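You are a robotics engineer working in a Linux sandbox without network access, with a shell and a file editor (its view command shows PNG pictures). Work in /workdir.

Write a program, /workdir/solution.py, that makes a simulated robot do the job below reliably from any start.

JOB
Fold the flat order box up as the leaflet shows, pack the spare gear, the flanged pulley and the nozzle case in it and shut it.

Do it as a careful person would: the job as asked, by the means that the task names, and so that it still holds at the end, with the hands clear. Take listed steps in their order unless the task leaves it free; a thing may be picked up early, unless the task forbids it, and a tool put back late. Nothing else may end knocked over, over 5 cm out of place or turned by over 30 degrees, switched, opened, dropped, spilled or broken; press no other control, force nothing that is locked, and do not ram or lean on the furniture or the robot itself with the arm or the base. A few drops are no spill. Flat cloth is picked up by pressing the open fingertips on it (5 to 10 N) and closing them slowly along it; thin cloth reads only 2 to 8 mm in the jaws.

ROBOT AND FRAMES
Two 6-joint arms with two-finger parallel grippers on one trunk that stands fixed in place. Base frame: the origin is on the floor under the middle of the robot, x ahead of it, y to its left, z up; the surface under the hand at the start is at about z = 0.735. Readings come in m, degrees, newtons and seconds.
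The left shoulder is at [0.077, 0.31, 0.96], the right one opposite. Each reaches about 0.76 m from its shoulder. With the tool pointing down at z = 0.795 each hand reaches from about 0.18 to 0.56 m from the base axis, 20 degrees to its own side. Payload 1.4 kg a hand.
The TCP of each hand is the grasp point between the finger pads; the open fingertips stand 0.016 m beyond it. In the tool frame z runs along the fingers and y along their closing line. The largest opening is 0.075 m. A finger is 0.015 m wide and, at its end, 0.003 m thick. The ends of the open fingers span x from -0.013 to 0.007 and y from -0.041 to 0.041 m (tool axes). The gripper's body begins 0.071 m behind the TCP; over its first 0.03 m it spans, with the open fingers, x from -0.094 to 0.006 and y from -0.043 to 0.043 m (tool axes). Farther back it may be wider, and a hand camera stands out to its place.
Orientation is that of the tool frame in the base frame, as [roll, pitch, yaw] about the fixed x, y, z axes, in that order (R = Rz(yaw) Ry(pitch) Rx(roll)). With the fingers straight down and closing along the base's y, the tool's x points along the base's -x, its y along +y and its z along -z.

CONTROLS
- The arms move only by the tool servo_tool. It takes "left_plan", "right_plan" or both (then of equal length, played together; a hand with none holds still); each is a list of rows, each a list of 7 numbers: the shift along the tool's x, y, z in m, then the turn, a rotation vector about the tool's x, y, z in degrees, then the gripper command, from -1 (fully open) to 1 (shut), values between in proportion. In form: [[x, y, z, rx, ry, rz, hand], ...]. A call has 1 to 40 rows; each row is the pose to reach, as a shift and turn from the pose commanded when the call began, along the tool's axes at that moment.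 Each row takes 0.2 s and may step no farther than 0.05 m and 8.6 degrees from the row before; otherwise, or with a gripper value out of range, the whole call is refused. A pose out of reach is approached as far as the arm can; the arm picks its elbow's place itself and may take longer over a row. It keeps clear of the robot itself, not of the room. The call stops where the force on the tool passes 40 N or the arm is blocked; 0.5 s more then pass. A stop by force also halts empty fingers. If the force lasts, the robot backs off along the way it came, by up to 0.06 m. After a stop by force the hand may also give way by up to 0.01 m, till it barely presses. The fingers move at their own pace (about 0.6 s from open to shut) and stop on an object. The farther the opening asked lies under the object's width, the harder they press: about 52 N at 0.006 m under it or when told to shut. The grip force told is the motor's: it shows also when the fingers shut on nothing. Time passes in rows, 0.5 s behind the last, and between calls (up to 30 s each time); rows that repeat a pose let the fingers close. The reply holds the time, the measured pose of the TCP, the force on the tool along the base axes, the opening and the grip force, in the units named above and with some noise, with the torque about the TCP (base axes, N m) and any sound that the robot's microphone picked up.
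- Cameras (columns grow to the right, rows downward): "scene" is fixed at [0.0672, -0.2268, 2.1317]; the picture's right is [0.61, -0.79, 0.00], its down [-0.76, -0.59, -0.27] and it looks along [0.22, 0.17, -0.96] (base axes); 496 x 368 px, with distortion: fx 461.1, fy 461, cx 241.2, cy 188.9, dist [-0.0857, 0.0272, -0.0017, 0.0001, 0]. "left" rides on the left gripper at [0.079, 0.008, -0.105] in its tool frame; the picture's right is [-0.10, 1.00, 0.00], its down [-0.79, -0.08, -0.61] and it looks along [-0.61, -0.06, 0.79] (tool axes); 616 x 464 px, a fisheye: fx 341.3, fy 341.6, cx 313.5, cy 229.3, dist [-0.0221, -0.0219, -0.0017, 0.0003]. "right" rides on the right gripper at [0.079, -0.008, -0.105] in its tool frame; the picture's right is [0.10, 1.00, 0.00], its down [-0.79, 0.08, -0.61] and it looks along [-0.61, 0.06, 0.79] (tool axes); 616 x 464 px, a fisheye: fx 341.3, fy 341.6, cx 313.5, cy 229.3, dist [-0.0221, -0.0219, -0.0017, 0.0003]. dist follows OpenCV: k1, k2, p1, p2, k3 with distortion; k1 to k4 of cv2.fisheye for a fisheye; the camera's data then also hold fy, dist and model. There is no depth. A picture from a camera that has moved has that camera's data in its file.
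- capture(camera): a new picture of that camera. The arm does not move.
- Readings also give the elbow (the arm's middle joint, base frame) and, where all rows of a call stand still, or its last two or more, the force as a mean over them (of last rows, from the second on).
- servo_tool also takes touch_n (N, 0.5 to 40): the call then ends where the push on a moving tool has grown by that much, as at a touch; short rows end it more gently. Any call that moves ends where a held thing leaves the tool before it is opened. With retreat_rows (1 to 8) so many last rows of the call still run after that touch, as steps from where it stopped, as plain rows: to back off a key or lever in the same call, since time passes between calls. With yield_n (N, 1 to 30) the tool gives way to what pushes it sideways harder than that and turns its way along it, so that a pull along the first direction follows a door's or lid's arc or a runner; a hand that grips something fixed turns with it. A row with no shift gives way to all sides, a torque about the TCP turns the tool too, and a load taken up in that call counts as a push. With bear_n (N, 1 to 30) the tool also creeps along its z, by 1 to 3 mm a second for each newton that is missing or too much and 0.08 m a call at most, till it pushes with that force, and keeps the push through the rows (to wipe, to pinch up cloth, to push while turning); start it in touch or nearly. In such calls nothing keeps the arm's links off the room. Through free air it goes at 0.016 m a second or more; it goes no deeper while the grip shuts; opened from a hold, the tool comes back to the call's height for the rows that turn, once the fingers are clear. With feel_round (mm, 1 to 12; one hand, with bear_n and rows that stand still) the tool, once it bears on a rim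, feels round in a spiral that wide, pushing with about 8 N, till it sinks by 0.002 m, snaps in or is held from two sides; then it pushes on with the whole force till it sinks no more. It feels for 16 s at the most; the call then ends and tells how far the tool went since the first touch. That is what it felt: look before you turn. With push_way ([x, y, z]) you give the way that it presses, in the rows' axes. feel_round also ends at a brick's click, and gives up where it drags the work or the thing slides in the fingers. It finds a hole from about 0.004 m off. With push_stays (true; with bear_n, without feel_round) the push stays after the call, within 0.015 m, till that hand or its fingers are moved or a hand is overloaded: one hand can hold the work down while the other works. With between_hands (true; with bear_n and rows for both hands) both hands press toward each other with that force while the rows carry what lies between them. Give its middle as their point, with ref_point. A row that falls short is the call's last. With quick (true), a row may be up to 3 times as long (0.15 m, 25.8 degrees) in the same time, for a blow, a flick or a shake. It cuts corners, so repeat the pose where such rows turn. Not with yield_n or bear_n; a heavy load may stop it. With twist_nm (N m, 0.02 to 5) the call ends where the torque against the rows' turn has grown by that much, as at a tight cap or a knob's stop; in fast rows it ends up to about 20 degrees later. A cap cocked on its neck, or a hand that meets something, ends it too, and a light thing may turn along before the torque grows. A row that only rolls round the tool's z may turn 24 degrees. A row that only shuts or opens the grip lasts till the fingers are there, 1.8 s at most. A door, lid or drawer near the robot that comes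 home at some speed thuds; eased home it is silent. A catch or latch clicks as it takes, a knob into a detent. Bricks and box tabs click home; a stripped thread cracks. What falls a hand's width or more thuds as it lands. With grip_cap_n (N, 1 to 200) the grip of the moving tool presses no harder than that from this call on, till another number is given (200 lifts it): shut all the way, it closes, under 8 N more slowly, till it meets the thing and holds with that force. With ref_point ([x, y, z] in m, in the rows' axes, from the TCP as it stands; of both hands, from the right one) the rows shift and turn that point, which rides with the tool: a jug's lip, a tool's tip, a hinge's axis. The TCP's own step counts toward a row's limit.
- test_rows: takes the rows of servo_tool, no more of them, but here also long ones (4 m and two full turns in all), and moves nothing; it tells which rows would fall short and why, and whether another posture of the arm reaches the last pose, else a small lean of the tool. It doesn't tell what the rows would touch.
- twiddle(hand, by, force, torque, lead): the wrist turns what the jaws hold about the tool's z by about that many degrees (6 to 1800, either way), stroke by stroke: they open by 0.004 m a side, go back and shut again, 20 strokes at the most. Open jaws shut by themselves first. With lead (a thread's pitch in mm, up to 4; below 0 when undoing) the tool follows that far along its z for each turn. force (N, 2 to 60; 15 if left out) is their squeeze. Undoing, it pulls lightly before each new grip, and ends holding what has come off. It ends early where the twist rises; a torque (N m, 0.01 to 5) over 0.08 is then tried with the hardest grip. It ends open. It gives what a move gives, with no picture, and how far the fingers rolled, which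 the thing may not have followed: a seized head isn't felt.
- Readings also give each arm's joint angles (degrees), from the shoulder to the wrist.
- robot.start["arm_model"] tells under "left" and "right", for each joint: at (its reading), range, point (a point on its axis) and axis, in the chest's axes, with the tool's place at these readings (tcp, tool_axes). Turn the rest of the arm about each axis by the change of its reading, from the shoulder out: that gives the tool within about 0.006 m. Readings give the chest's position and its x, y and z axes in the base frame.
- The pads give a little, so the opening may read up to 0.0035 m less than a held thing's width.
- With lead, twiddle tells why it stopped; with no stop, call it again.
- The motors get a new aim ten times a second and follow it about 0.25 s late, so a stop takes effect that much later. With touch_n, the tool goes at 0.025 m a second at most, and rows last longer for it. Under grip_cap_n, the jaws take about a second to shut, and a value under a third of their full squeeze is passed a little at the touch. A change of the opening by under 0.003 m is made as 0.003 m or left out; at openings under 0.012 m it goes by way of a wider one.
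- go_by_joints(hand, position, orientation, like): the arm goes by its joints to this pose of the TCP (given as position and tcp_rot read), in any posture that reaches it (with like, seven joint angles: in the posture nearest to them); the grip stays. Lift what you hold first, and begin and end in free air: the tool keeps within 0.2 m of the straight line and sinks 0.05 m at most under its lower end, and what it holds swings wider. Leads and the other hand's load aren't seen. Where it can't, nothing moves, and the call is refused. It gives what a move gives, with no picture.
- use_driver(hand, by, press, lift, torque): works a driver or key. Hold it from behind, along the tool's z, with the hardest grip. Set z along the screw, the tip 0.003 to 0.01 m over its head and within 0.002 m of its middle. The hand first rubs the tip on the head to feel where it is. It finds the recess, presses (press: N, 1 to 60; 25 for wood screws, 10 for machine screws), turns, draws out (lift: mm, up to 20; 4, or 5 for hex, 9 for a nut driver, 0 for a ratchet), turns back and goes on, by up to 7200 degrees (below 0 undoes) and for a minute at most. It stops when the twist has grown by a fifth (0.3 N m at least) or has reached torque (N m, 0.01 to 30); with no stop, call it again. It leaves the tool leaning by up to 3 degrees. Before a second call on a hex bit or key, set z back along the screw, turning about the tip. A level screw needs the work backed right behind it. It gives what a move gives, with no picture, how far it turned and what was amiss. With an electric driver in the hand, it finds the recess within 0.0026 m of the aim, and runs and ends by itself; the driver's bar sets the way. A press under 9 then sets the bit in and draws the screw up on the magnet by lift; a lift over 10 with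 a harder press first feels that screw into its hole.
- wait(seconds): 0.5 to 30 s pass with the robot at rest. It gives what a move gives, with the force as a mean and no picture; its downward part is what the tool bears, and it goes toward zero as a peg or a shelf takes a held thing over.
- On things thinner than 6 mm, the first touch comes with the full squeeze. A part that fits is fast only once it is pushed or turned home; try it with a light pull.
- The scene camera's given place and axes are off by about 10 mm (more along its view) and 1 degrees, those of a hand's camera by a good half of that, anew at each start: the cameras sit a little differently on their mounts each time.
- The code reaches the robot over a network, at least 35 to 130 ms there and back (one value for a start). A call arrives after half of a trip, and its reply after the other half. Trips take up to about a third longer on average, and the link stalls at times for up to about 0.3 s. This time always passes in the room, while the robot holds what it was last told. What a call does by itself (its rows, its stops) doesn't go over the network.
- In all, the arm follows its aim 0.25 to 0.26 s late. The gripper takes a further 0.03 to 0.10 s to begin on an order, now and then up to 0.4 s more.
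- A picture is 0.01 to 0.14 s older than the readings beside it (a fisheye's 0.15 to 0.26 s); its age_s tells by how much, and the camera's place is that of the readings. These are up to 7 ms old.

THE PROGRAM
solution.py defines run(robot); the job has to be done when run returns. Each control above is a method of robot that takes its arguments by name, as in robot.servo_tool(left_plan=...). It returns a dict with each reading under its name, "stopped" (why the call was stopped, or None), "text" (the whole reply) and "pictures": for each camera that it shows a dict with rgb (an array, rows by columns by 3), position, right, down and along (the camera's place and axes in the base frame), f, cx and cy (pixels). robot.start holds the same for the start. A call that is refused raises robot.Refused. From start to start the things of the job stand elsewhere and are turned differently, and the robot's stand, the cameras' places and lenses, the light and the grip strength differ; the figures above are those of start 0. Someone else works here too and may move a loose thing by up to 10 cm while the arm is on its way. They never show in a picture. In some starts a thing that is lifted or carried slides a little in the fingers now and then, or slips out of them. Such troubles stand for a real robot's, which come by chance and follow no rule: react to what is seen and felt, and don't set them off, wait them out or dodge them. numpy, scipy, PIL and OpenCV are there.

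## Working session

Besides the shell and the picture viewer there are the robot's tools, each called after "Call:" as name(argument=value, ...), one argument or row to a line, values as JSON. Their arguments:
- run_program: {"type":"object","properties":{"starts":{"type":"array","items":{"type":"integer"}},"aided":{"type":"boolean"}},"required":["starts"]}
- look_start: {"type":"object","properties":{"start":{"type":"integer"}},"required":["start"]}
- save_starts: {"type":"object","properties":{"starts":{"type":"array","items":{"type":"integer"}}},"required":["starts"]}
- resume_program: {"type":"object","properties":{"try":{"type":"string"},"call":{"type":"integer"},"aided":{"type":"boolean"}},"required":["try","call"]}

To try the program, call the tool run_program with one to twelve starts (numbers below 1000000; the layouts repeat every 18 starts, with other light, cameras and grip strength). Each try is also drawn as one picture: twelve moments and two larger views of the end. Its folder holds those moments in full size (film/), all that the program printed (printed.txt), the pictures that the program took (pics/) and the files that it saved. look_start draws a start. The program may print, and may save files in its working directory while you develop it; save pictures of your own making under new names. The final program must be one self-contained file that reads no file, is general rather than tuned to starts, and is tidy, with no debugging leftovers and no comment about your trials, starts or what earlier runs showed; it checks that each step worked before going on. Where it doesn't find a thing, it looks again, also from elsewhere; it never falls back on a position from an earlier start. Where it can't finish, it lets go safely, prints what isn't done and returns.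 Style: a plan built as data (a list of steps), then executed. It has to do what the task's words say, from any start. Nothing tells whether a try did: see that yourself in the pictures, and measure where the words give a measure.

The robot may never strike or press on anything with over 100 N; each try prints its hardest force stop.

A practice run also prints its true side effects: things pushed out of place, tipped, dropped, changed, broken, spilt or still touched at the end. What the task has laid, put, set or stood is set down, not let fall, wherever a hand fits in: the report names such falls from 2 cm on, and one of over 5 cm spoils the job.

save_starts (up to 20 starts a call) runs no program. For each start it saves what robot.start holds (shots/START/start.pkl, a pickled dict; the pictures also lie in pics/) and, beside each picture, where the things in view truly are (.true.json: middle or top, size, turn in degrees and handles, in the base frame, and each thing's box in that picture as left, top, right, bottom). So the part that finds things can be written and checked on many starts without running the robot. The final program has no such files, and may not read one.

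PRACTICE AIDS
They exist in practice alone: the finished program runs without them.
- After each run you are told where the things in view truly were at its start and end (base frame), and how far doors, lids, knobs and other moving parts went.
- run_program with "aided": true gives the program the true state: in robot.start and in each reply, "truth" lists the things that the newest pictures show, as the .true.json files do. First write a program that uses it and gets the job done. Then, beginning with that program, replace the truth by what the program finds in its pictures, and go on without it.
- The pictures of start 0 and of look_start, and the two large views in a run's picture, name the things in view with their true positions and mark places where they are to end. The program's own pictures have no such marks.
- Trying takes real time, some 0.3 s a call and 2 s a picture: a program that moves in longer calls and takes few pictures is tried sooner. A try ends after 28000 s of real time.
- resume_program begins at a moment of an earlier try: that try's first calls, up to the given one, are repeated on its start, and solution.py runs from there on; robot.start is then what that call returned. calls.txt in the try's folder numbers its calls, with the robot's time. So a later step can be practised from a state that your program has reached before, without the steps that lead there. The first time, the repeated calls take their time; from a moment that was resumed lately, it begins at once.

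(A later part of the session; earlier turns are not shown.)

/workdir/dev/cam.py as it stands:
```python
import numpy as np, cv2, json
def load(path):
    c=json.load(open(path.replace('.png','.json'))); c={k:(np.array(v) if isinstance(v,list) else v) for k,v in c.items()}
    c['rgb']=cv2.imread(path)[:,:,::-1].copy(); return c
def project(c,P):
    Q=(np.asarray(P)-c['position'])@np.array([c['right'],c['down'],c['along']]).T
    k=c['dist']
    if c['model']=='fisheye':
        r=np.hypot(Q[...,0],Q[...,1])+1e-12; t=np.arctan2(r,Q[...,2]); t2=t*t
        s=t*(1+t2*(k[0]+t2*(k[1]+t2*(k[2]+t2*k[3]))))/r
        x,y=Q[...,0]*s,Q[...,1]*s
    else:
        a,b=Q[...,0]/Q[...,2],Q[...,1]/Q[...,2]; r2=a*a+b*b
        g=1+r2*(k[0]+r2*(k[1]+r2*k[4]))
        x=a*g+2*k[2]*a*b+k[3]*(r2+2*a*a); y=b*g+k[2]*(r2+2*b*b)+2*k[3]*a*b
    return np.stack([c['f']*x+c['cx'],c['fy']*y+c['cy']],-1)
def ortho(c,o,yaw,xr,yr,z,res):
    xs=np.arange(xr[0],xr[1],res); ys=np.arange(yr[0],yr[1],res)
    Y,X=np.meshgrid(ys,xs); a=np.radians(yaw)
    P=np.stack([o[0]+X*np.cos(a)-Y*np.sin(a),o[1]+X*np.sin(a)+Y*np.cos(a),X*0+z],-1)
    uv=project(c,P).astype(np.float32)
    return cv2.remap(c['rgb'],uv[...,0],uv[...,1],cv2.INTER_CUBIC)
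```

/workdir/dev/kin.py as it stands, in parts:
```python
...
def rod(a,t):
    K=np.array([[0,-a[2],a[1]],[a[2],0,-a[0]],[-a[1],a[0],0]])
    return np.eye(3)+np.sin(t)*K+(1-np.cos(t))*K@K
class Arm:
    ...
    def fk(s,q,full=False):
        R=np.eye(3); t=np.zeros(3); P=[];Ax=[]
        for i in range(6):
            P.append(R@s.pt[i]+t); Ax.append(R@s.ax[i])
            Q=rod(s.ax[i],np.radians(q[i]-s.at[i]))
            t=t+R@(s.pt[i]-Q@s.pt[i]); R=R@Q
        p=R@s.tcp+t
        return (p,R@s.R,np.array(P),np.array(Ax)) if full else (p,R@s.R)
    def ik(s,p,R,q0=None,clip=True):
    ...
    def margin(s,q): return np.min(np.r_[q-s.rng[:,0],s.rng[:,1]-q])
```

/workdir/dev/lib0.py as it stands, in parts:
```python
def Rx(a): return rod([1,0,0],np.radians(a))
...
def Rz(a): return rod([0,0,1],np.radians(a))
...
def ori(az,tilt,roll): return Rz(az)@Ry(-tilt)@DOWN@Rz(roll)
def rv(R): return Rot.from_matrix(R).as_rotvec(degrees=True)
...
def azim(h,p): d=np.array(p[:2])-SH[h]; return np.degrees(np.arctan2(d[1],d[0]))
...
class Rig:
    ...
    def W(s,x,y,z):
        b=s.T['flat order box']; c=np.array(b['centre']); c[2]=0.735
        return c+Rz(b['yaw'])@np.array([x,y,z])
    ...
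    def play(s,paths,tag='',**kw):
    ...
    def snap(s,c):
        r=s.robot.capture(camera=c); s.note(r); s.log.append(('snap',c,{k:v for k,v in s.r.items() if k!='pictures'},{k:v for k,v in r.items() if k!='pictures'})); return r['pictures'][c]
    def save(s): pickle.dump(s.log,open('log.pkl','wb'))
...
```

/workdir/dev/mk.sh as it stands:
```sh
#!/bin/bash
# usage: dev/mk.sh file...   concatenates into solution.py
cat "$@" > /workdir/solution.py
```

```bash
cd /workdir; cat > dev/p3.py <<'EOF'
def run(robot):
    G=Rig(robot); W=G.W; rng=np.random.default_rng(1)
    def campose(h,p,R): return p+R@[0.079,0,-0.105],R@[-0.61,0,0.79],R@[-0.79,0,-0.61]
    def pick(h):
        while True:
            if h=='right': p=np.array([rng.uniform(0.3,0.6),rng.uniform(-0.4,-0.05),rng.uniform(0.79,0.98)]); tl=rng.uniform(-15,40)
            else: p=np.array([rng.uniform(0.3,0.58),rng.uniform(-0.2,0.05),rng.uniform(0.80,0.98)]); tl=rng.uniform(10,50)
            R=Rz(azim(h,p))@Rx(rng.uniform(-30,30))@ori(0,tl,rng.uniform(-100,100))
            q,e=G.arm[h].ik(p,R,[20,30,100,30,90,0])
            if e>1e-4 or G.arm[h].margin(q)<8 or q[2]<25: continue
            c,a,d=campose(h,p,R); v=a-0.35*d
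            if v[2]>-0.3 or c[2]<0.84: continue
            x=c+v*(0.735-c[2])/v[2]
            if np.linalg.norm((x-W(0,0.04,0))[:2])<0.09: return p,R,q
    def goj(h,q,g):
        a=G.arm[h]; q0,_=a.ik(*G.cmd[h],G.q(h)); n=int(np.abs(q-q0).max()/4)+2
        while True:
            P=[a.fk(q0+(q-q0)*k/n) for k in range(n+1)]
            if max(np.linalg.norm(rv(P[k][1].T@P[k+1][1])) for k in range(n))<8 and max(np.linalg.norm(P[k][0]-P[k+1][0]) for k in range(n))<0.035: break
            n+=1
        lo=min(x[0][2] for x in P)
        if lo<0.785: return False
        G.play({h:[(p,R,g) for p,R in P[1:]]}); return True
    for h,park in (('right',[-40,0,100,70,90,0]),('left',[-20,0,100,70,90,0])):
        if h=='right': goj('left',np.array([-20,0,100,70,90,0.]),-1)
        k=0
        while k<22:
            p,R,q=pick(h)
            if goj(h,q,[-1,-1,1,0][k%4]): robot.wait(seconds=0.5); G.snap(h); k+=1
        goj(h,np.array(park,float),-1)
    G.snap('scene')
    G.save()
EOF
dev/mk.sh dev/kin.py dev/lib0.py dev/p3.py
```

```text
(no output)
```

Call:
run_program(
  starts=[3,7,12],
  aided=true,
)

```text
start 3: the program ran to its end; ended at 273 s after 137 calls; force stops 0; side effects: none; picture: runs/012_start3/film.png
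truly, at the start (base frame, m): flat order box middle [0.489, -0.182, 0.736], turned 177.0 degrees; spare gear middle [0.403, 0.12, 0.754], turned -78.0 degrees; flat order box inside top [0.489, -0.184, 0.738], turned 177.0 degrees; flanged pulley middle [0.484, 0.138, 0.754], turned -78.0 degrees; nozzle case middle [0.565, 0.156, 0.754], turned -74.0 degrees; flat order box right side middle [0.373, -0.176, 0.736], turned to 0.0 degrees (shut 90.0, open 0.0); flat order box right front ear middle [0.379, -0.074, 0.736], turned to -0.0 degrees (shut 90.0, open 0.0); flat order box right back ear middle [0.368, -0.276, 0.736], turned to 0.0 degrees (shut 90.0, open 0.0); flat order box front wall middle [0.494, -0.082, 0.736], turned to -0.0 degrees (shut 90.0, open 0.0); flat order box wall top middle [0.496, -0.054, 0.736], turned to -0.0 degrees (shut 90.0, open 0.0); flat order box inner wall middle [0.497, -0.028, 0.736], turned to 0.0 degrees (shut 90.0, open 0.0); flat order box back wall middle [0.483, -0.283, 0.736], turned to -0.0 degrees (shut 90.0, open 0.0); flat order box right lid wing middle [0.373, -0.376, 0.736], turned to 0.0 degrees (shut 90.0, open 0.0); flat order box lid middle [0.478, -0.378, 0.736], turned to 0.0 degrees (shut 90.0, open 0.0); flat order box left side middle [0.604, -0.189, 0.736], turned to 0.0 degrees (shut 90.0, open 0.0); flat order box left front ear middle [0.61, -0.087, 0.736], turned to -0.0 degrees (shut 90.0, open 0.0)
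truly, at the end (base frame, m): flat order box middle [0.489, -0.182, 0.736], turned 177.0 degrees; spare gear middle [0.403, 0.12, 0.754], turned -78.0 degrees; flat order box inside top [0.489, -0.184, 0.738], turned 177.0 degrees; flanged pulley middle [0.484, 0.138, 0.754], turned -78.0 degrees; nozzle case middle [0.565, 0.156, 0.754], turned -74.0 degrees; flat order box right lid wing middle [0.373, -0.376, 0.736], turned to 0.0 degrees (shut 90.0, open 0.0); flat order box lid flap middle [0.473, -0.469, 0.736], turned to 0.0 degrees (shut 90.0, open 0.0); flat order box right back ear middle [0.368, -0.276, 0.736], turned to 0.0 degrees (shut 90.0, open 0.0); flat order box lid middle [0.478, -0.378, 0.736], turned to 0.0 degrees (shut 90.0, open 0.0); flat order box back wall middle [0.483, -0.283, 0.736], turned to -0.0 degrees (shut 90.0, open 0.0); order board middle [0.479, 0.137, 0.74], turned -78.0 degrees; flat order box right side middle [0.373, -0.176, 0.736], turned to 0.0 degrees (shut 90.0, open 0.0); flat order box left lid wing middle [0.583, -0.387, 0.736], turned to 0.0 degrees (shut 90.0, open 0.0)
truly, parts that move: flat order box right side turns from 90 (shut) to 0 (open) degrees: 0 at the start, 0 to 0 on the way, 0 at the end; flat order box right front ear turns from 90 (shut) to 0 (open) degrees: -0 at the start, -0 to -0 on the way, -0 at the end; flat order box right back ear turns from 90 (shut) to 0 (open) degrees: 0 at the start, 0 to 0 on the way, 0 at the end; flat order box front wall turns from 90 (shut) to 0 (open) degrees: -0 at the start, -0 to -0 on the way, -0 at the end; flat order box wall top turns from 90 (shut) to 0 (open) degrees: -0 at the start, -0 to -0 on the way, -0 at the end; flat order box inner wall turns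 from 90 (shut) to 0 (open) degrees: 0 at the start, 0 to 0 on the way, 0 at the end; flat order box back wall turns from 90 (shut) to 0 (open) degrees: -0 at the start, -0 to -0 on the way, -0 at the end; flat order box right lid wing turns from 90 (shut) to 0 (open) degrees: 0 at the start, 0 to 0 on the way, 0 at the end
736] 177.0 t0
173.4  l p [ 0.4536 -0.1021  0.9083] e [ 1.3 -0.5 10.1] [-0.8 -0.4  0.5] F [ 0.5 -1.  -2.4] w 0.0749 |  box [0.489, -0.182, 0.736] 177.0 t0
178.0  l p [ 0.4595 -0.0873  0.8004] e [0.7 1.1 1.2] [-0.6  0.1  0.1] F [ 0.2 -0.9 -1.5] w 0.0 |  box [0.489, -0.182, 0.736] 177.0 t0
183.2  l p [ 0.3841 -0.0641  0.8726] e [-0.4 -1.   5.3] [-0.6 -0.9 -0.5] F [ 0.   0.2 -0.2] w 0.038 |  box [0.489, -0.182, 0.736] 177.0 t0
188.6  l p [ 0.4236 -0.0503  0.9671] e [ 0.4 -0.3 -3.7] [ 0.8  0.  -0.2] F [ 0.1 -0.4 -0.4] w 0.0749 |  box [0.489, -0.182, 0.736] 177.0 t0
197.1  l p [ 0.4211 -0.1439  0.8098] e [-0.8  2.3 -7.2] [0.1 1.  0.1] F [ 0.2 -0.7 -1. ] w 0.0749 |  box [0.489, -0.182, 0.736] 177.0 t0
206.4  l p [ 0.4049 -0.1307  0.9236] e [ 0.1 -0.8 -0.7] [ 0.2 -0.2 -0.5] F [ 0.2 -0.3 -0.9] w 0.0 |  box [0.489, -0.182, 0.736] 177.0 t0
211.5  l p [ 0.4428 -0.1406  0.8328] e [ 0.6 -2.1  9.5] [-1.  -0.6  0.4] F [ 1.1 -0.8 -2. ] w 0.038 |  box [0.489, -0.182, 0.736] 177.0 t0
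215.6  l p [ 0.3882 -0.06    0.8336] e [1.  0.2 5.8] [-0.6 -0.7 -0.2] F [ 1.7 -2.4 -3.3] w 0.0749 |  box [0.489, -0.182, 0.736] 177.0 t0
225.2  l p [ 0.4516 -0.142   0.8722] e [ 0.8  1.4 -4.9] [-0.   1.   0.2] F [ 0.3 -1.  -1.2] w 0.0749 |  box [0.489, -0.182, 0.736] 177.0 t0
232.1  l p [ 0.4052 -0.1303  0.8352] e [ 0.6 -0.7  7.7] [-0.7 -1.  -0.4] F [ 0.4 -0.4 -1.3] w 0.0 |  box [0.489, -0.182, 0.736] 177.0 t0
238.4  l p [ 0.4547 -0.1074  0.9246] e [ 1.8  0.5 -2.6] [ 0.6  0.4 -0.4] F [ 0.2 -0.3 -0.1] w 0.038 |  box [0.489, -0.182, 0.736] 177.0 t0
245.6  l p [0.3112 0.0029 0.8917] e [0.1 0.8 3.1] [-0.6 -0.3  0.1] F [ 0.6 -1.7 -2.3] w 0.0749 |  box [0.489, -0.182, 0.736] 177.0 t0
250.5  l p [ 0.4171 -0.0073  0.9806] e [ 2.1 -0.2 -1.3] [ 0.2  0.1 -0.2] F [ 0.2 -0.6 -0.9] w 0.0749 |  box [0.489, -0.182, 0.736] 177.0 t0
254.5  l p [ 0.4804 -0.1603  0.8421] e [ 1.1 -2.3 -4.4] [ 0.3 -0.3 -0.3] F [ 0.1 -0.2 -0.5] w 0.0 |  box [0.489, -0.182, 0.736] 177.0 t0
260.0  l p [ 0.3815 -0.0806  0.8396] e [ 1.  -0.3  5.6] [-0.5 -0.5  0.4] F [ 0.3 -0.8 -1.2] w 0.038 |  box [0.489, -0.182, 0.736] 177.0 t0
263.2  l p [ 0.3119 -0.035   0.9155] e [-1.   2.   2.9] [ 0.4 -0.4 -0.2] F [ 1.1 -1.1 -2. ] w 0.0749 |  box [0.489, -0.182, 0.736] 177.0 t0
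267.1  l p [ 0.3957 -0.0909  0.8549] e [ 4.5 -0.2 -2.1] [-0.2  0.   0.5] F [-1.4  0.7  1.8] w 0.0749 |  box [0.489, -0.182, 0.736] 177.0 t0
272.7  l p [0.3152 0.3926 0.9944] e [-1.4 -0.5  1.9] [-0.3 -0.3 -0.2] F [ 0.1  0.2 -0.6] w 0.0749 |  box [0.489, -0.182, 0.736] 177.0 t0

start 7: the program ran to its end; ended at 283 s after 138 calls; force stops 0; side effects: none; picture: runs/012_start7/film.png
truly, at the start (base frame, m): flat order box middle [0.505, -0.191, 0.736], turned 164.0 degrees; spare gear middle [0.437, 0.154, 0.754], turned -96.0 degrees; flat order box inside top [0.505, -0.193, 0.738], turned 164.0 degrees; flanged pulley middle [0.52, 0.145, 0.754], turned -96.0 degrees; nozzle case middle [0.602, 0.135, 0.754], turned -92.0 degrees; flat order box right side middle [0.394, -0.16, 0.736], turned to 0.0 degrees (shut 90.0, open 0.0); order board middle [0.515, 0.145, 0.74], turned -96.0 degrees; flat order box right back ear middle [0.367, -0.256, 0.736], turned to 0.0 degrees (shut 90.0, open 0.0); flat order box right front ear middle [0.423, -0.061, 0.736], turned to -0.0 degrees (shut 90.0, open 0.0); flat order box right lid wing middle [0.349, -0.354, 0.736], turned to 0.0 degrees (shut 90.0, open 0.0); flat order box back wall middle [0.478, -0.288, 0.736], turned to -0.0 degrees (shut 90.0, open 0.0); flat order box front wall middle [0.533, -0.095, 0.736], turned to -0.0 degrees (shut 90.0, open 0.0); flat order box wall top middle [0.541, -0.068, 0.736], turned to -0.0 degrees (shut 90.0, open 0.0); flat order box inner wall middle [0.548, -0.042, 0.736], turned to 0.0 degrees (shut 90.0, open 0.0); flat order box lid middle [0.451, -0.38, 0.736], turned to 0.0 degrees (shut 90.0, open 0.0); flat order box left side middle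 [0.617, -0.223, 0.736], turned to 0.0 degrees (shut 90.0, open 0.0)
truly, at the end (base frame, m): flat order box middle [0.505, -0.191, 0.736], turned 164.0 degrees; spare gear middle [0.437, 0.154, 0.754], turned -96.0 degrees; flat order box inside top [0.505, -0.193, 0.738], turned 164.0 degrees; flanged pulley middle [0.52, 0.145, 0.754], turned -96.0 degrees; nozzle case middle [0.602, 0.135, 0.754], turned -92.0 degrees; flat order box right lid wing middle [0.349, -0.354, 0.736], turned to 0.0 degrees (shut 90.0, open 0.0); flat order box lid flap middle [0.426, -0.468, 0.736], turned to 0.0 degrees (shut 90.0, open 0.0); flat order box lid middle [0.451, -0.38, 0.736], turned to 0.0 degrees (shut 90.0, open 0.0); flat order box right back ear middle [0.367, -0.256, 0.736], turned to 0.0 degrees (shut 90.0, open 0.0); flat order box back wall middle [0.478, -0.288, 0.736], turned to -0.0 degrees (shut 90.0, open 0.0); flat order box left lid wing middle [0.552, -0.412, 0.736], turned to 0.0 degrees (shut 90.0, open 0.0); order board middle [0.515, 0.145, 0.74], turned -96.0 degrees; flat order box right side middle [0.394, -0.16, 0.736], turned to 0.0 degrees (shut 90.0, open 0.0); flat order box left back ear middle [0.589, -0.32, 0.736], turned to 0.0 degrees (shut 90.0, open 0.0)
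truly, parts that move: flat order box right side turns from 90 (shut) to 0 (open) degrees: 0 at the start, 0 to 0 on the way, 0 at the end; flat order box right back ear turns from 90 (shut) to 0 (open) degrees: 0 at the start, 0 to 0 on the way, 0 at the end; flat order box right front ear turns from 90 (shut) to 0 (open) degrees: -0 at the start, -0 to -0 on the way, -0 at the end; flat order box right lid wing turns from 90 (shut) to 0 (open) degrees: 0 at the start, 0 to 0 on the way, 0 at the end; flat order box back wall turns from 90 (shut) to 0 (open) degrees: -0 at the start, -0 to -0 on the way, -0 at the end; flat order box front wall turns from 90 (shut) to 0 (open) degrees: -0 at the start, -0 to -0 on the way, -0 at the end; flat order box wall top turns from 90 (shut) to 0 (open) degrees: -0 at the start, -0 to -0 on the way, -0 at the end; flat order box inner wall turns from 90 (shut) to 0 (open) degrees: 0 at the start, 0 to 0 on the way, 0 at the end
4.0 t0
182.2  l p [ 0.3817 -0.0651  0.8721] e [ 2.  -0.   5.8] [-0.8 -0.4  0.1] F [ 0.2 -1.3 -1.8] w 0.0749 |  box [0.505, -0.191, 0.736] 164.0 t0
187.6  l p [ 0.4241 -0.0499  0.9674] e [-0.1 -0.7 -4. ] [ 0.6  0.2 -0.5] F [ 0.2 -0.1 -0.1] w 0.0 |  box [0.505, -0.191, 0.736] 164.0 t0
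196.2  l p [ 0.4212 -0.143   0.8101] e [-0.9  1.4 -7.5] [0.2 1.1 0.2] F [ 0.1 -0.4 -0.6] w 0.0378 |  box [0.505, -0.191, 0.736] 164.0 t0
205.6  l p [ 0.405  -0.1311  0.918 ] e [ 0.  -0.4  4.9] [ 0.1 -0.5 -0.5] F [ 1.  -1.3 -3.6] w 0.0749 |  box [0.505, -0.191, 0.736] 164.0 t0
210.9  l p [ 0.4429 -0.1407  0.8344] e [ 0.5 -2.   7.9] [-1.  -0.6  0.2] F [ 0.5 -0.3 -1.2] w 0.0749 |  box [0.505, -0.191, 0.736] 164.0 t0
215.1  l p [ 0.3871 -0.0595  0.8338] e [ 2.1 -0.3  5.6] [-0.5 -0.7 -0.3] F [ 1.5 -2.3 -3. ] w 0.0 |  box [0.505, -0.191, 0.736] 164.0 t0
224.9  l p [ 0.4513 -0.1424  0.8721] e [ 1.1  1.8 -4.8] [0.1 0.8 0.4] F [ 0.  -0.7 -0.7] w 0.0378 |  box [0.505, -0.191, 0.736] 164.0 t0
232.1  l p [ 0.4049 -0.1292  0.8358] e [ 0.9 -1.8  7.1] [-0.4 -1.  -0.2] F [ 1.2 -1.3 -2.4] w 0.0749 |  box [0.505, -0.191, 0.736] 164.0 t0
238.5  l p [ 0.4546 -0.108   0.9265] e [ 1.9  1.1 -4.5] [ 0.3  0.4 -0.2] F [-0.9  0.4  1.5] w 0.0749 |  box [0.505, -0.191, 0.736] 164.0 t0
245.9  l p [0.3107 0.0041 0.8913] e [ 0.6 -0.4  3.5] [-0.9 -0.2  0.4] F [ 0.2 -0.8 -1.6] w 0.0 |  box [0.505, -0.191, 0.736] 164.0 t0
251.0  l p [ 0.417  -0.0075  0.9814] e [ 2.2  0.  -2.1] [ 0.2  0.5 -0.4] F [ 0.8 -1.2 -2. ] w 0.0378 |  box [0.505, -0.191, 0.736] 164.0 t0
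255.2  l p [ 0.4804 -0.1613  0.8432] e [ 1.1 -1.3 -5.5] [ 0.4 -0.2 -0.5] F [-0.1  0.1 -0. ] w 0.0749 |  box [0.505, -0.191, 0.736] 164.0 t0
260.6  l p [ 0.3826 -0.0795  0.8399] e [-0.1 -1.4  5.3] [-0.8 -0.5  0.2] F [ 0.   0.1 -0.5] w 0.0749 |  box [0.505, -0.191, 0.736] 164.0 t0
264.0  l p [ 0.3118 -0.0352  0.9164] e [-0.9  2.2  2. ] [ 0.4 -0.2 -0.4] F [ 0.7 -0.7 -1.1] w 0.0 |  box [0.505, -0.191, 0.736] 164.0 t0
268.0  l p [ 0.3959 -0.0897  0.8542] e [ 4.3 -1.4 -1.4] [-0.4 -0.5  0.6] F [-1.4  0.7  1.1] w 0.0378 |  box [0.505, -0.191, 0.736] 164.0 t0
272.4  l p [ 0.4351 -0.0872  0.9024] e [ 1.7  1.  -4.2] [-0.2  0.6 -0.2] F [ 0.1 -0.7 -1.5] w 0.0749 |  box [0.505, -0.191, 0.736] 164.0 t0
277.1  l p [ 0.4082 -0.0731  0.9205] e [ 1.  -0.6  5.4] [-0.4 -1.2 -0.5] F [-0.4  0.2  0.1] w 0.0749 |  box [0.505, -0.191, 0.736] 164.0 t0
282.7  l p [0.3174 0.3913 0.996 ] e [-3.4  0.9  0.2] [0.3 0.2 0.7] F [ 0.3 -0.4  1.1] w 0.0749 |  box [0.505, -0.191, 0.736] 164.0 t0

start 12: the program ran to its end; ended at 276 s after 137 calls; force stops 0; side effects: none; picture: runs/012_start12/film.png
truly, at the start (base frame, m): flat order box middle [0.458, -0.189, 0.736], turned -150.0 degrees; spare gear middle [0.406, 0.13, 0.754], turned -88.0 degrees; flat order box inside top [0.459, -0.191, 0.738], turned -150.0 degrees; flanged pulley middle [0.489, 0.132, 0.754], turned -88.0 degrees; nozzle case middle [0.572, 0.135, 0.754], turned -84.0 degrees; flat order box right side middle [0.358, -0.247, 0.736], turned to 0.0 degrees (shut 90.0, open 0.0); flat order box right front ear middle [0.307, -0.158, 0.736], turned to -0.0 degrees (shut 90.0, open 0.0); flat order box front wall middle [0.408, -0.102, 0.736], turned to -0.0 degrees (shut 90.0, open 0.0); flat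 order box right back ear middle [0.409, -0.334, 0.736], turned to 0.0 degrees (shut 90.0, open 0.0); flat order box wall top middle [0.394, -0.078, 0.736], turned to -0.0 degrees (shut 90.0, open 0.0); flat order box back wall middle [0.509, -0.276, 0.736], turned to -0.0 degrees (shut 90.0, open 0.0); flat order box inner wall middle [0.381, -0.055, 0.736], turned to 0.0 degrees (shut 90.0, open 0.0); flat order box left side middle [0.559, -0.131, 0.736], turned to 0.0 degrees (shut 90.0, open 0.0); flat order box left front ear middle [0.507, -0.043, 0.736], turned to -0.0 degrees (shut 90.0, open 0.0); flat order box right lid wing middle [0.467, -0.414, 0.736], turned to 0.0 degrees (shut 90.0, open 0.0); flat order box lid middle [0.557, -0.359, 0.736], turned to 0.0 degrees (shut 90.0, open 0.0)
truly, at the end (base frame, m): flat order box middle [0.458, -0.189, 0.736], turned -150.0 degrees; flat order box inside top [0.459, -0.191, 0.738], turned -150.0 degrees; nozzle case middle [0.572, 0.135, 0.754], turned -84.0 degrees; flat order box right back ear middle [0.409, -0.334, 0.736], turned to 0.0 degrees (shut 90.0, open 0.0); flat order box right lid wing middle [0.467, -0.414, 0.736], turned to 0.0 degrees (shut 90.0, open 0.0); flat order box right side middle [0.358, -0.247, 0.736], turned to 0.0 degrees (shut 90.0, open 0.0); order board middle [0.484, 0.132, 0.74], turned -88.0 degrees; flat order box lid middle [0.557, -0.359, 0.736], turned to 0.0 degrees (shut 90.0, open 0.0); flat order box back wall middle [0.509, -0.276, 0.736], turned to -0.0 degrees (shut 90.0, open 0.0); flat order box right front ear middle [0.307, -0.158, 0.736], turned to -0.0 degrees (shut 90.0, open 0.0); flat order box lid flap middle [0.602, -0.438, 0.736], turned to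 0.0 degrees (shut 90.0, open 0.0)
truly, parts that move: flat order box right side turns from 90 (shut) to 0 (open) degrees: 0 at the start, 0 to 0 on the way, 0 at the end; flat order box right front ear turns from 90 (shut) to 0 (open) degrees: -0 at the start, -0 to -0 on the way, -0 at the end; flat order box front wall turns from 90 (shut) to 0 (open) degrees: -0 at the start, -0 to -0 on the way, -0 at the end; flat order box right back ear turns from 90 (shut) to 0 (open) degrees: 0 at the start, 0 to 0 on the way, 0 at the end; flat order box wall top turns from 90 (shut) to 0 (open) degrees: -0 at the start, -0 to -0 on the way, -0 at the end; flat order box back wall turns from 90 (shut) to 0 (open) degrees: -0 at the start, -0 to -0 on the way, -0 at the end; flat order box inner wall turns from 90 (shut) to 0 (open) degrees: 0 at the start, 0 to 0 on the way, 0 at the end; flat order box left side turns from 90 (shut) to 0 (open) degrees: 0 at the start, 0 to 0 on the way, 0 at the end
77.4  l p [ 0.3848 -0.0642  0.8727] e [-1.1 -0.9  5.2] [-0.4 -0.7 -0.5] F [0.1 0.3 0.1] w 0.0749 |  box [0.458, -0.189, 0.736] -150.0 t0
182.7  l p [ 0.4236 -0.0493  0.9643] e [ 0.4 -1.3 -0.9] [ 0.6 -0.3 -0.2] F [ 0.3 -0.5 -1.2] w 0.0 |  box [0.458, -0.189, 0.736] -150.0 t0
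191.2  l p [ 0.4205 -0.144   0.8083] e [-0.2  2.4 -5.7] [0.1 0.6 0.1] F [ 0.  -0.6 -0.7] w 0.038 |  box [0.458, -0.189, 0.736] -150.0 t0
200.4  l p [ 0.4053 -0.1305  0.9221] e [-0.3 -1.   0.8] [ 0.1 -0.5 -0.5] F [-0.2  0.3  0.4] w 0.0749 |  box [0.458, -0.189, 0.736] -150.0 t0
205.5  l p [ 0.4426 -0.1405  0.8331] e [ 0.8 -2.2  9.2] [-0.7 -0.9  0.3] F [ 1.3 -1.  -2.5] w 0.0749 |  box [0.458, -0.189, 0.736] -150.0 t0
209.6  l p [ 0.3869 -0.0606  0.834 ] e [2.3 0.8 5.4] [-0.6 -0.4 -0.3] F [ 2.7 -4.  -5.1] w 0.0 |  box [0.458, -0.189, 0.736] -150.0 t0
219.3  l p [ 0.4513 -0.1413  0.8709] e [ 1.1  0.7 -3.6] [-0.   0.6  0.4] F [-0.1 -0.2 -0.4] w 0.038 |  box [0.458, -0.189, 0.736] -150.0 t0
226.3  l p [ 0.4058 -0.1293  0.8358] e [-0.  -1.7  7.1] [-0.4 -1.  -0.2] F [ 1.4 -1.4 -2.6] w 0.0749 |  box [0.458, -0.189, 0.736] -150.0 t0
232.6  l p [ 0.4549 -0.1084  0.9248] e [ 1.6  1.5 -2.8] [ 0.4  0.6 -0.1] F [-0.2 -0.1  0.7] w 0.0749 |  box [0.458, -0.189, 0.736] -150.0 t0
239.9  l p [0.3105 0.0027 0.8919] e [0.8 1.  2.9] [-0.8 -0.1  0.2] F [ 0.9 -2.6 -3.5] w 0.0 |  box [0.458, -0.189, 0.736] -150.0 t0
244.8  l p [ 0.4175 -0.0077  0.9798] e [ 1.7  0.2 -0.5] [-0.2  0.2 -0.4] F [ 0.5 -0.8 -1.7] w 0.038 |  box [0.458, -0.189, 0.736] -150.0 t0
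249.1  l p [ 0.4804 -0.16    0.8419] e [ 1.1 -2.6 -4.2] [ 0.3 -0.5 -0.3] F [-0.3  0.3  0.2] w 0.0749 |  box [0.458, -0.189, 0.736] -150.0 t0
254.4  l p [ 0.3823 -0.0807  0.8397] e [ 0.2 -0.2  5.5] [-0.4 -0.7  0.3] F [ 0.1 -0.4 -0.7] w 0.0749 |  box [0.458, -0.189, 0.736] -150.0 t0
257.7  l p [ 0.3118 -0.0337  0.9143] e [-0.9  0.7  4.1] [ 0.2 -0.6 -0.2] F [ 1.5 -1.3 -3. ] w 0.0 |  box [0.458, -0.189, 0.736] -150.0 t0
261.8  l p [ 0.3965 -0.0904  0.8544] e [ 3.7 -0.7 -1.6] [-0.1 -0.5  0.6] F [-0.8  0.2  0.3] w 0.038 |  box [0.458, -0.189, 0.736] -150.0 t0
266.1  l p [ 0.4359 -0.0876  0.9008] e [ 0.9  1.4 -2.6] [ 0.1  0.3 -0.3] F [ 0.1 -0.7 -1. ] w 0.0749 |  box [0.458, -0.189, 0.736] -150.0 t0
270.6  l p [ 0.4105 -0.0729  0.9201] e [-1.3 -0.8  5.8] [-0.4 -0.9 -0.6] F [-0.1  0.3  0.3] w 0.0749 |  box [0.458, -0.189, 0.736] -150.0 t0
276.1  l p [0.3164 0.3902 0.996 ] e [-2.4  2.   0.1] [0.2 0.3 0.3] F [ 0.3 -0.4  0.2] w 0.0749 |  box [0.458, -0.189, 0.736] -150.0 t0
```

```bash
cd /workdir; python3 -c "
import sys,glob; sys.path.insert(0,'dev')
from cam import *
out=[]
for run,k in (('012_start3',3),('012_start7',8),('012_start12',30)):
    f=sorted([x for x in glob.glob(f'runs/{run}/pics/*.png') if '000_' not in x])[k]
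    im=cv2.imread(f)[::-1,::-1].astype(np.float32); L=np.log(cv2.GaussianBlur(im,(0,0),1.0)+4)
    ch=L[...,2]-L[...,0]; g=L.mean(-1)
    rid=cv2.GaussianBlur(g,(0,0),5)-g
    n=lambda a,lo,hi: cv2.cvtColor(np.clip((a-lo)/(hi-lo)*255,0,255).astype(np.uint8),cv2.COLOR_GRAY2BGR)
    out.append(np.hstack([im.astype(np.uint8),n(ch,0.4,1.3),n(rid,-0.05,0.1)]))
cv2.imwrite('m0.png',np.vstack(out))
"
```

```text
(no output)
```

View /workdir/m0.png

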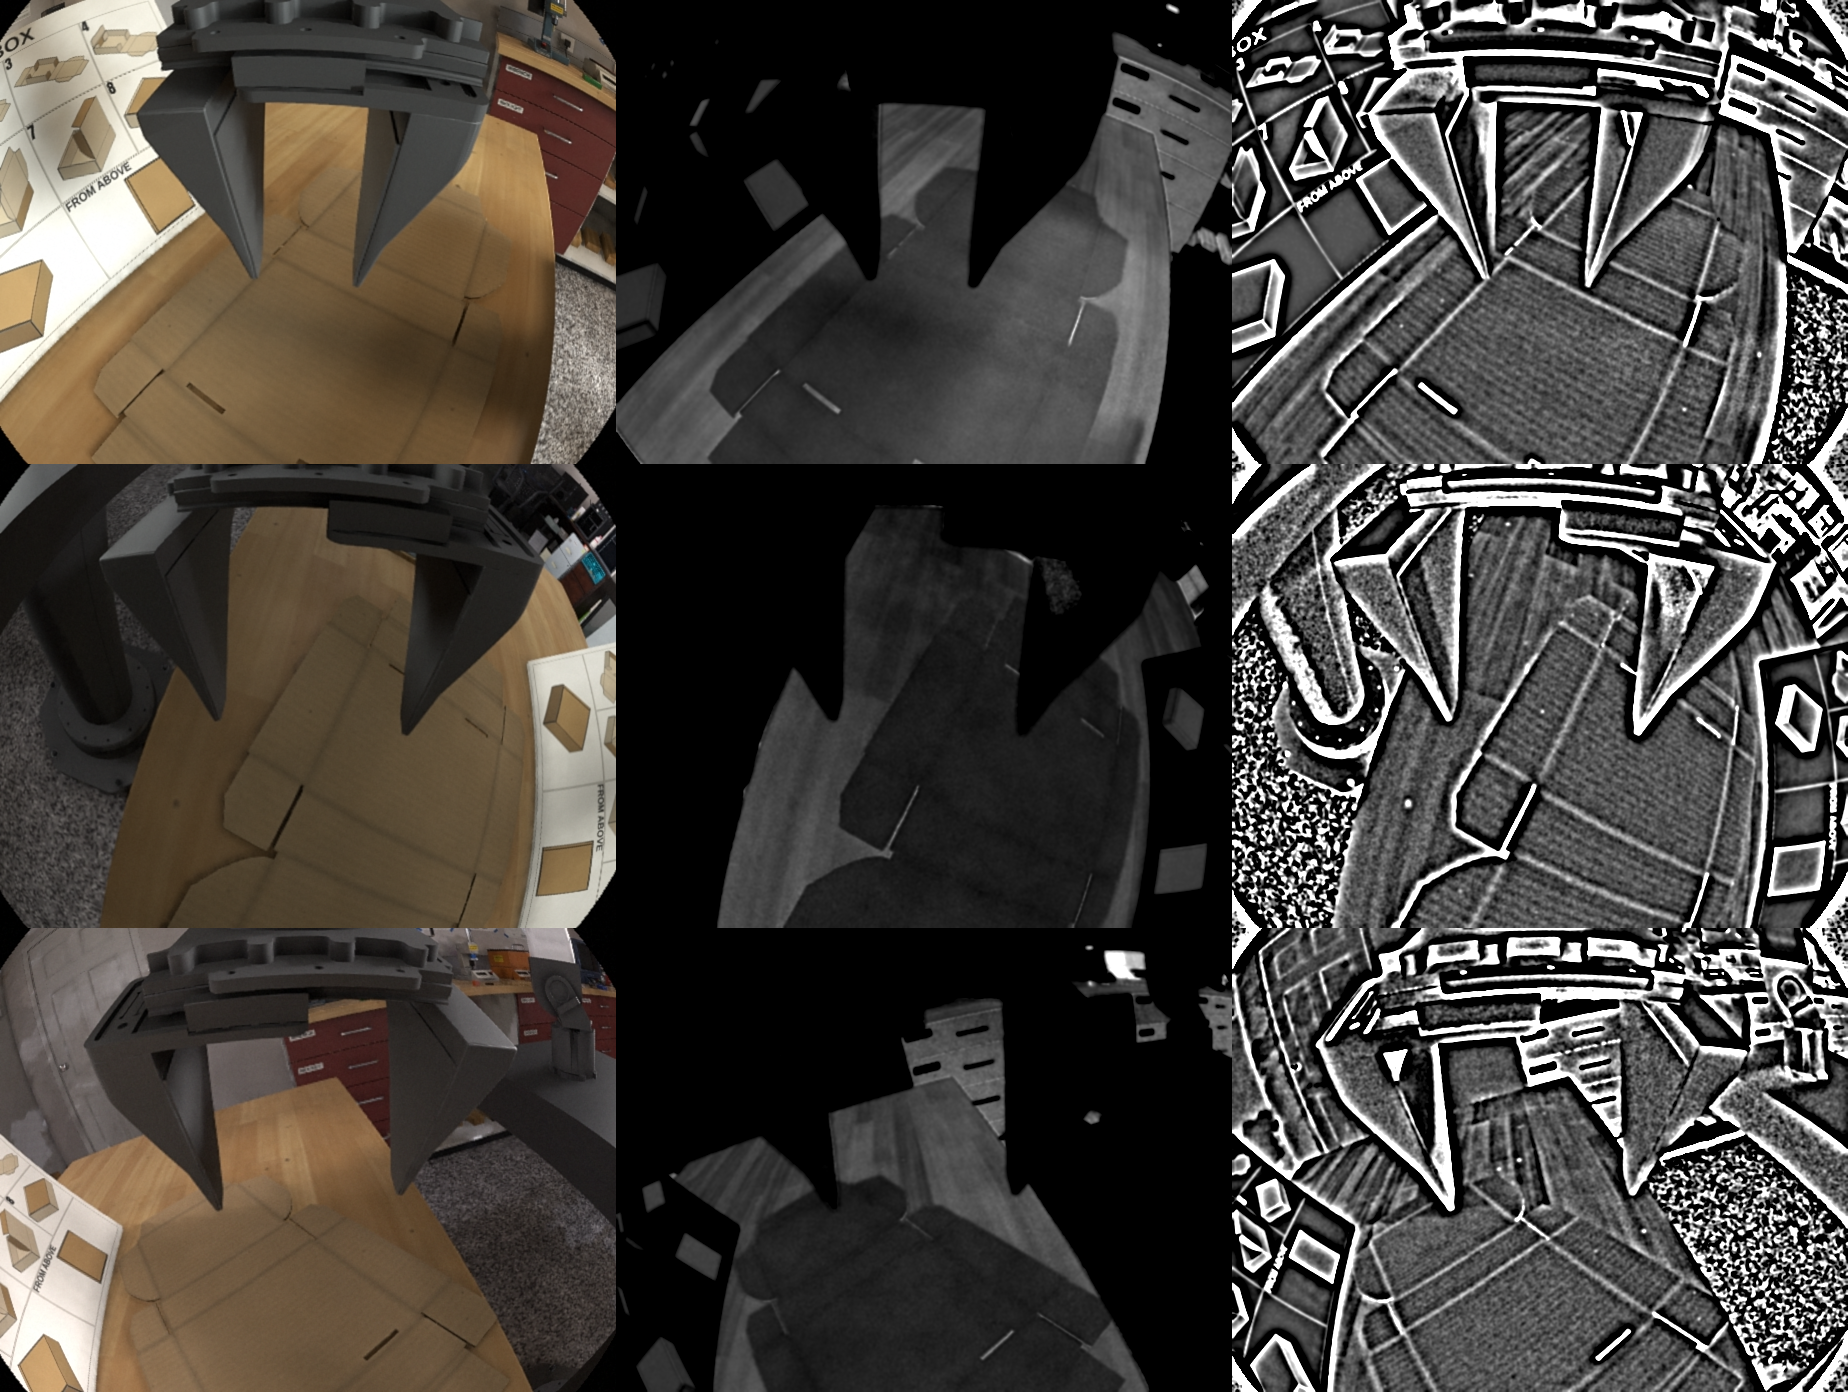

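```bash
cd /workdir; cat > dev/fit0.py <<'EOF'
import sys,glob; sys.path.insert(0,'/workdir/dev')
from cam import *
from kin import *
from scipy.optimize import least_squares
from scipy.ndimage import gaussian_filter1d
np.set_printoptions(precision=4,suppress=True,linewidth=200)
def mir(L): return L+[[(-x,y) for x,y in l][::-1] for l in L]
CREASE=[[(-.088,y),(.088,y)] for y in (-.0765,.0765,.1245)]+[[(-.08,.266),(.08,.266)]]+mir([[(.0915,-.07),(.0915,.07)],[(.096,-.073),(.136,-.073)],[(.096,.0735),(.136,.0735)],[(.087,.135),(.087,.255)]])
OUT=[[(-.085,-.178),(.085,-.178)],[(.07,.305),(-.07,.305)]]+mir([[(.089,-.175),(.089,-.135)],[(.095,-.131),(.122,-.131)],[(.1395,-.11),(.1395,.105)],[(.125,.18),(.125,.24)]])
def samples(L,step):
    P=[];T=[]
    for l in L:
        for a,b in zip(l[:-1],l[1:]):
            a,b=np.array(a),np.array(b); d=np.linalg.norm(b-a); n=max(1,int(round(d/step)))
            for k in range(n): P.append(a+(b-a)*(k+.5)/n); T.append((b-a)/d)
    P=np.array(P);T=np.array(T)
    return np.c_[P,np.full(len(P),.003)],np.c_[T,0*T[:,0]],np.c_[T[:,1],-T[:,0],0*T[:,0]]
def feats(c):
    L=np.log(cv2.GaussianBlur(c['rgb'].astype(np.float32),(0,0),0.7)+3)
    ch=L[...,0]-L[...,2]; g=L.mean(-1)
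    ref=np.percentile(ch[ch>0.3],50) if (ch>0.3).any() else 1
    ok=cv2.erode(((ch>0.45*ref)&(L[...,1]-L[...,2]>0.12)).astype(np.uint8),np.ones((3,3)))
    return np.dstack([ch,g,ok]).astype(np.float32)
def withpose(c,p,R):
    d=dict(c); d['position']=p; d['right'],d['down'],d['along']=R.T; return d
def match(c,F,P,T,N,kind,rng,half=0.004):
    st=max(rng/24,0.0004); s=np.arange(-rng-0.005,rng+0.005+1e-9,st); t=np.linspace(-half,half,5)
    Q=P[:,None,None]+s[None,:,None,None]*N[:,None,None]+t[None,None,:,None]*T[:,None,None]
    uv=project(c,Q).astype(np.float32).reshape(len(P),-1,2)
    V=cv2.remap(F,uv[...,0],uv[...,1],cv2.INTER_LINEAR).reshape(len(P),len(s),5,3)
    ok=V[...,2].min(2)>0.99; V=V.mean(2)
    if kind=='out': r=gaussian_filter1d(V[...,0],max(0.001/st,1),1,order=1)*max(0.001/st,1)*2.5; thr=0.04
    else: r=gaussian_filter1d(V[...,1],0.0015/st,1,order=2)*(0.0015/st)**2*3; thr=0.025
    k=int(0.003/st)+1; ok=cv2.erode(ok.astype(np.uint8),np.ones((1,2*k+1)))>0
    r=r*ok; w=(np.abs(s)<=rng)*np.exp(-0.5*(s/rng)**2)
    i=np.clip((r*w).argmax(1),1,len(s)-2); a=np.arange(len(P)); r0,r1,r2=r[a,i-1],r[a,i],r[a,i+1]
    good=(r1>thr)&(r1>=r0)&(r1>=r2)&(r0>0)&(r2>0)
    off=s[i]+st*0.5*(r0-r2)/np.minimum(r0-2*r1+r2,-1e-9)
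    return good,off,ok[:,len(s)//2]
def fit(c,F,p,R,ranges=(0.03,0.02,0.012,0.007,0.004,0.003),model=None,prior=(0.02,0.08)):
    S=model or [('out',samples(OUT,0.008)),('cr',samples(CREASE,0.008))]
    p0,R0=p,R
    for rng in ranges:
        cc=withpose(c,p,R); A=[];U=[];Nn=[];vis=0
        for kind,(P,T,N) in S:
            if kind=='cr' and rng>0.025: continue
            g,off,v=match(cc,F,P,T,N,kind,rng); vis+=v.sum()
            Q=P[g]+N[g]*off[g,None]; u=project(cc,Q); t=project(cc,Q+T[g]*1e-4)-u; t/=np.linalg.norm(t,axis=1)[:,None]
            A.append(P[g]);U.append(u);Nn.append(np.c_[t[:,1],-t[:,0]])
        A,U,Nn=map(np.vstack,(A,U,Nn))
        def res(x):
            RR=Rot.from_rotvec(x[3:]).as_matrix()@R
            return np.r_[((project(withpose(c,p+x[:3],RR),A)-U)*Nn).sum(1),(p+x[:3]-p0)/prior[0]*sc,Rot.from_matrix(RR@R0.T).as_rotvec()/prior[1]*sc]
        sc=max(0.7,rng*300)
        o=least_squares(res,np.zeros(6),loss='cauchy',f_scale=sc,x_scale=[.01]*3+[.03]*3)
        p,R=p+o.x[:3],Rot.from_rotvec(o.x[3:]).as_matrix()@R
    r=o.fun[:-6]
    return p,R,dict(n=len(r),vis=vis,inl=int((np.abs(r)<1.5).sum()),med=float(np.median(np.abs(r))) if len(r) else 9,A=A,U=U,N=Nn,H=o.jac.T@o.jac)
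def boxpose(T):
    T={t['name'][15:]:t for t in T if t['name'].startswith('flat order box')}
    loc={'':(0,0),'right side':(.1155,0),'left side':(-.1155,0),'front wall':(0,-.1005),'back wall':(0,.1005),'lid':(0,.1953),'inner wall':(0,-.1548),'lid flap':(0,.2866),'wall top':(0,-.1278)}
    A=np.array([v for k,v in loc.items() if k in T]);B=np.array([T[k]['centre'][:2] for k in loc if k in T])
    a=A@[1,1j];b=B@[1,1j]; r=((b-b.mean())*np.conj(a-a.mean())).sum(); r/=abs(r); c=b.mean()-r*a.mean()
    return np.array([c.real,c.imag,0.735]),np.degrees(np.angle(r))
def data(run):
    log=pickle.load(open(run+'/log.pkl','rb')); files=[x for x in sorted(glob.glob(run+'/pics/*.png')) if '/000_' not in x]
    sn=[e for e in log if e[0]=='snap']; assert len(sn)==len(files)
    T={}
    for e in sn:
        for t in e[3]['truth']: T[t['name']]=t
    return sn,files,boxpose(T.values())
if __name__=='__main__':
  for run in sorted(glob.glob('/workdir/runs/012_*')):
    sn,files,(c0,yaw)=data(run); B=rod([0,0,1],np.radians(yaw)); out=[]; print(run,c0,yaw)
    for e,f in zip(sn,files):
        if e[1]=='scene': continue
        c=load(f); F=feats(c); Rc=Rot.from_matrix(np.array([c['right'],c['down'],c['along']]).T).as_matrix()
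        pn,Rn=B.T@(c['position']-c0),B.T@Rc
        p,R,i=fit(c,F,pn,Rn)
        out.append((e[1],f,p,R,i))
        print(e[1][0],f[-13:-10],i['vis'],i['n'],i['inl'],'%.2f'%i['med'],np.round(Rn.T@(p-pn)*1e3,1),np.round(Rot.from_matrix(Rn.T@R).as_rotvec(degrees=True),1))
    pickle.dump(out,open(run+'/fits.pkl','wb'))
EOF
time python3 dev/fit0.py | head -47
```

```text
/workdir/runs/012_start12 [ 0.4585 -0.1892  0.735 ] -149.9664234935238
r 005 182 91 88 0.30 [  6.  -12.3  -4.6] [-2.7 -1.2 -1.9]
r 008 184 113 111 0.34 [ 4.5 -0.4 -5.2] [ 0.8 -1.7 -2.9]
r 012 176 90 89 0.13 [-4.7 -5.7 -8.8] [-0.8  3.6  0.2]
r 016 211 141 141 0.26 [ -3.7 -10.7  -3.5] [-1.1  3.   0.3]
r 020 184 86 81 0.38 [-0.  -7.3 -2.5] [ 0.3  0.4 -4.6]
r 024 207 108 102 0.27 [ 3.1  0.6 -9.4] [ 1.7 -1.8 -2.7]
r 027 200 110 100 0.22 [ 1.4  0.7 -8.4] [ 0.9 -1.5 -3.3]
r 031 270 128 123 0.29 [ -2.9 -14.9  -4.4] [-3.2  1.5 -1.8]
r 035 241 140 140 0.19 [ -6.4 -11.8  -3. ] [-1.9  3.1  0.5]
r 039 176 100 97 0.27 [ 2.5  0.8 -6.4] [ 1.7 -1.5 -3.4]
r 043 254 120 118 0.26 [ -4.4 -12.4  -4.4] [-2.8  2.3 -0.9]
r 047 198 114 110 0.25 [ 4.2 -1.7 -6.6] [ 0.8 -2.  -2.7]
r 051 174 123 116 0.27 [ -6.5 -15.8   1.4] [-1.6  3.  -1.8]
r 056 234 113 112 0.21 [ 1.7 -4.1 -9.6] [ 1.  -0.3 -4.1]
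r 060 263 127 126 0.29 [ -8.8 -17.2  -0.9] [-2.8  1.5 -2.5]
r 064 228 112 107 0.29 [-2.3 -0.6 -7.1] [ 0.4 -0.1 -3.9]
r 068 293 129 128 0.33 [ -5.2 -16.4  -4.3] [-1.8  0.5 -3.7]
r 072 264 104 102 0.39 [-1.1 -8.4 -4.8] [-2.   1.  -3.1]
r 075 250 124 124 0.31 [ -3.6 -13.7  -4.6] [-3.1  1.1 -0.6]
r 079 205 129 125 0.24 [ 3.4 -8.2 -5.5] [-1.7 -1.2 -2.3]
r 082 180 90 86 0.32 [ 1.5 -9.8 -2.7] [-0.6 -0.1 -4.2]
r 086 219 126 126 0.30 [  0.9 -15.1  -1.3] [-2.9  0.8 -0.5]
l /09 217 110 109 0.25 [-8.4  2.2  1.3] [-2.5  1.6  1.3]
l /09 265 101 98 0.21 [-12.2   3.9  -2.4] [-3.3  1.7  0.4]
l /09 279 40 39 0.36 [ 29.1  14.7 -56.7] [-2.5 -1.  -2.8]
l /10 204 119 110 0.24 [-7.4 16.   2.7] [-0.1  3.7  0.9]
l /10 160 97 93 0.21 [  6.6 -10.1  -9.5] [-2.  -2.3 -1.1]
l /10 248 97 97 0.20 [-8.  -4.2 -4. ] [-3.3  0.2  0.9]
l /11 257 127 126 0.14 [-5.6  9.2  2.2] [-1.2  2.5  1.7]
l /11 206 106 100 0.24 [  6.4 -12.3 -10.3] [-2.3 -2.6 -1.3]
l /11 217 113 113 0.26 [-6.8 11.3  4.4] [-0.3  2.8  1.7]
l /12 213 98 97 0.15 [-8.5  8.2 -1.8] [-2.3  2.6  0.6]
l /12 229 72 70 0.24 [ 0.6 17.8  1. ] [0.3 1.8 2.2]
l /12 232 136 134 0.29 [  7.6 -14.5  -7.7] [-2.4 -2.5 -0.8]
l /13 248 99 97 0.21 [-10.    6.2  -2.6] [-2.9  2.   0.4]
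l /13 249 139 137 0.20 [ 6.7 19.7 -0.6] [1.5 2.2 1. ]
l /13 287 74 71 0.30 [-9.3 -0.4 -3.2] [-3.3  0.4  1.2]
l /14 239 100 100 0.14 [-3.  11.   3.3] [-0.6  1.7  2.3]
l /14 197 108 107 0.23 [ 1.3 12.9  2.6] [1.1 2.1 1.8]
l /14 264 85 85 0.18 [-8.4  5.9  0.4] [-2.6  1.8  1.4]
l /15 263 85 85 0.19 [-10.5  13.2   0.3] [-1.8  3.1  0.8]
l /15 254 100 99 0.19 [-12.8   3.7  -6.2] [-3.5  1.3 -0.5]
l /15 240 137 136 0.23 [-7.3  0.4  4.2] [-1.9  1.2  1.9]
l /16 233 113 113 0.22 [-0.  14.1  3.1] [0.8 2.2 2. ]
/workdir/runs/012_start3 [ 0.4887 -0.1824  0.735 ] 176.8540180731509
r 005 149 86 78 0.31 [-10.1   5.3   5.1] [ 1.5  2.1 -4.7]
real	0m12.068s
user	0m11.960s
sys	0m0.208s
```

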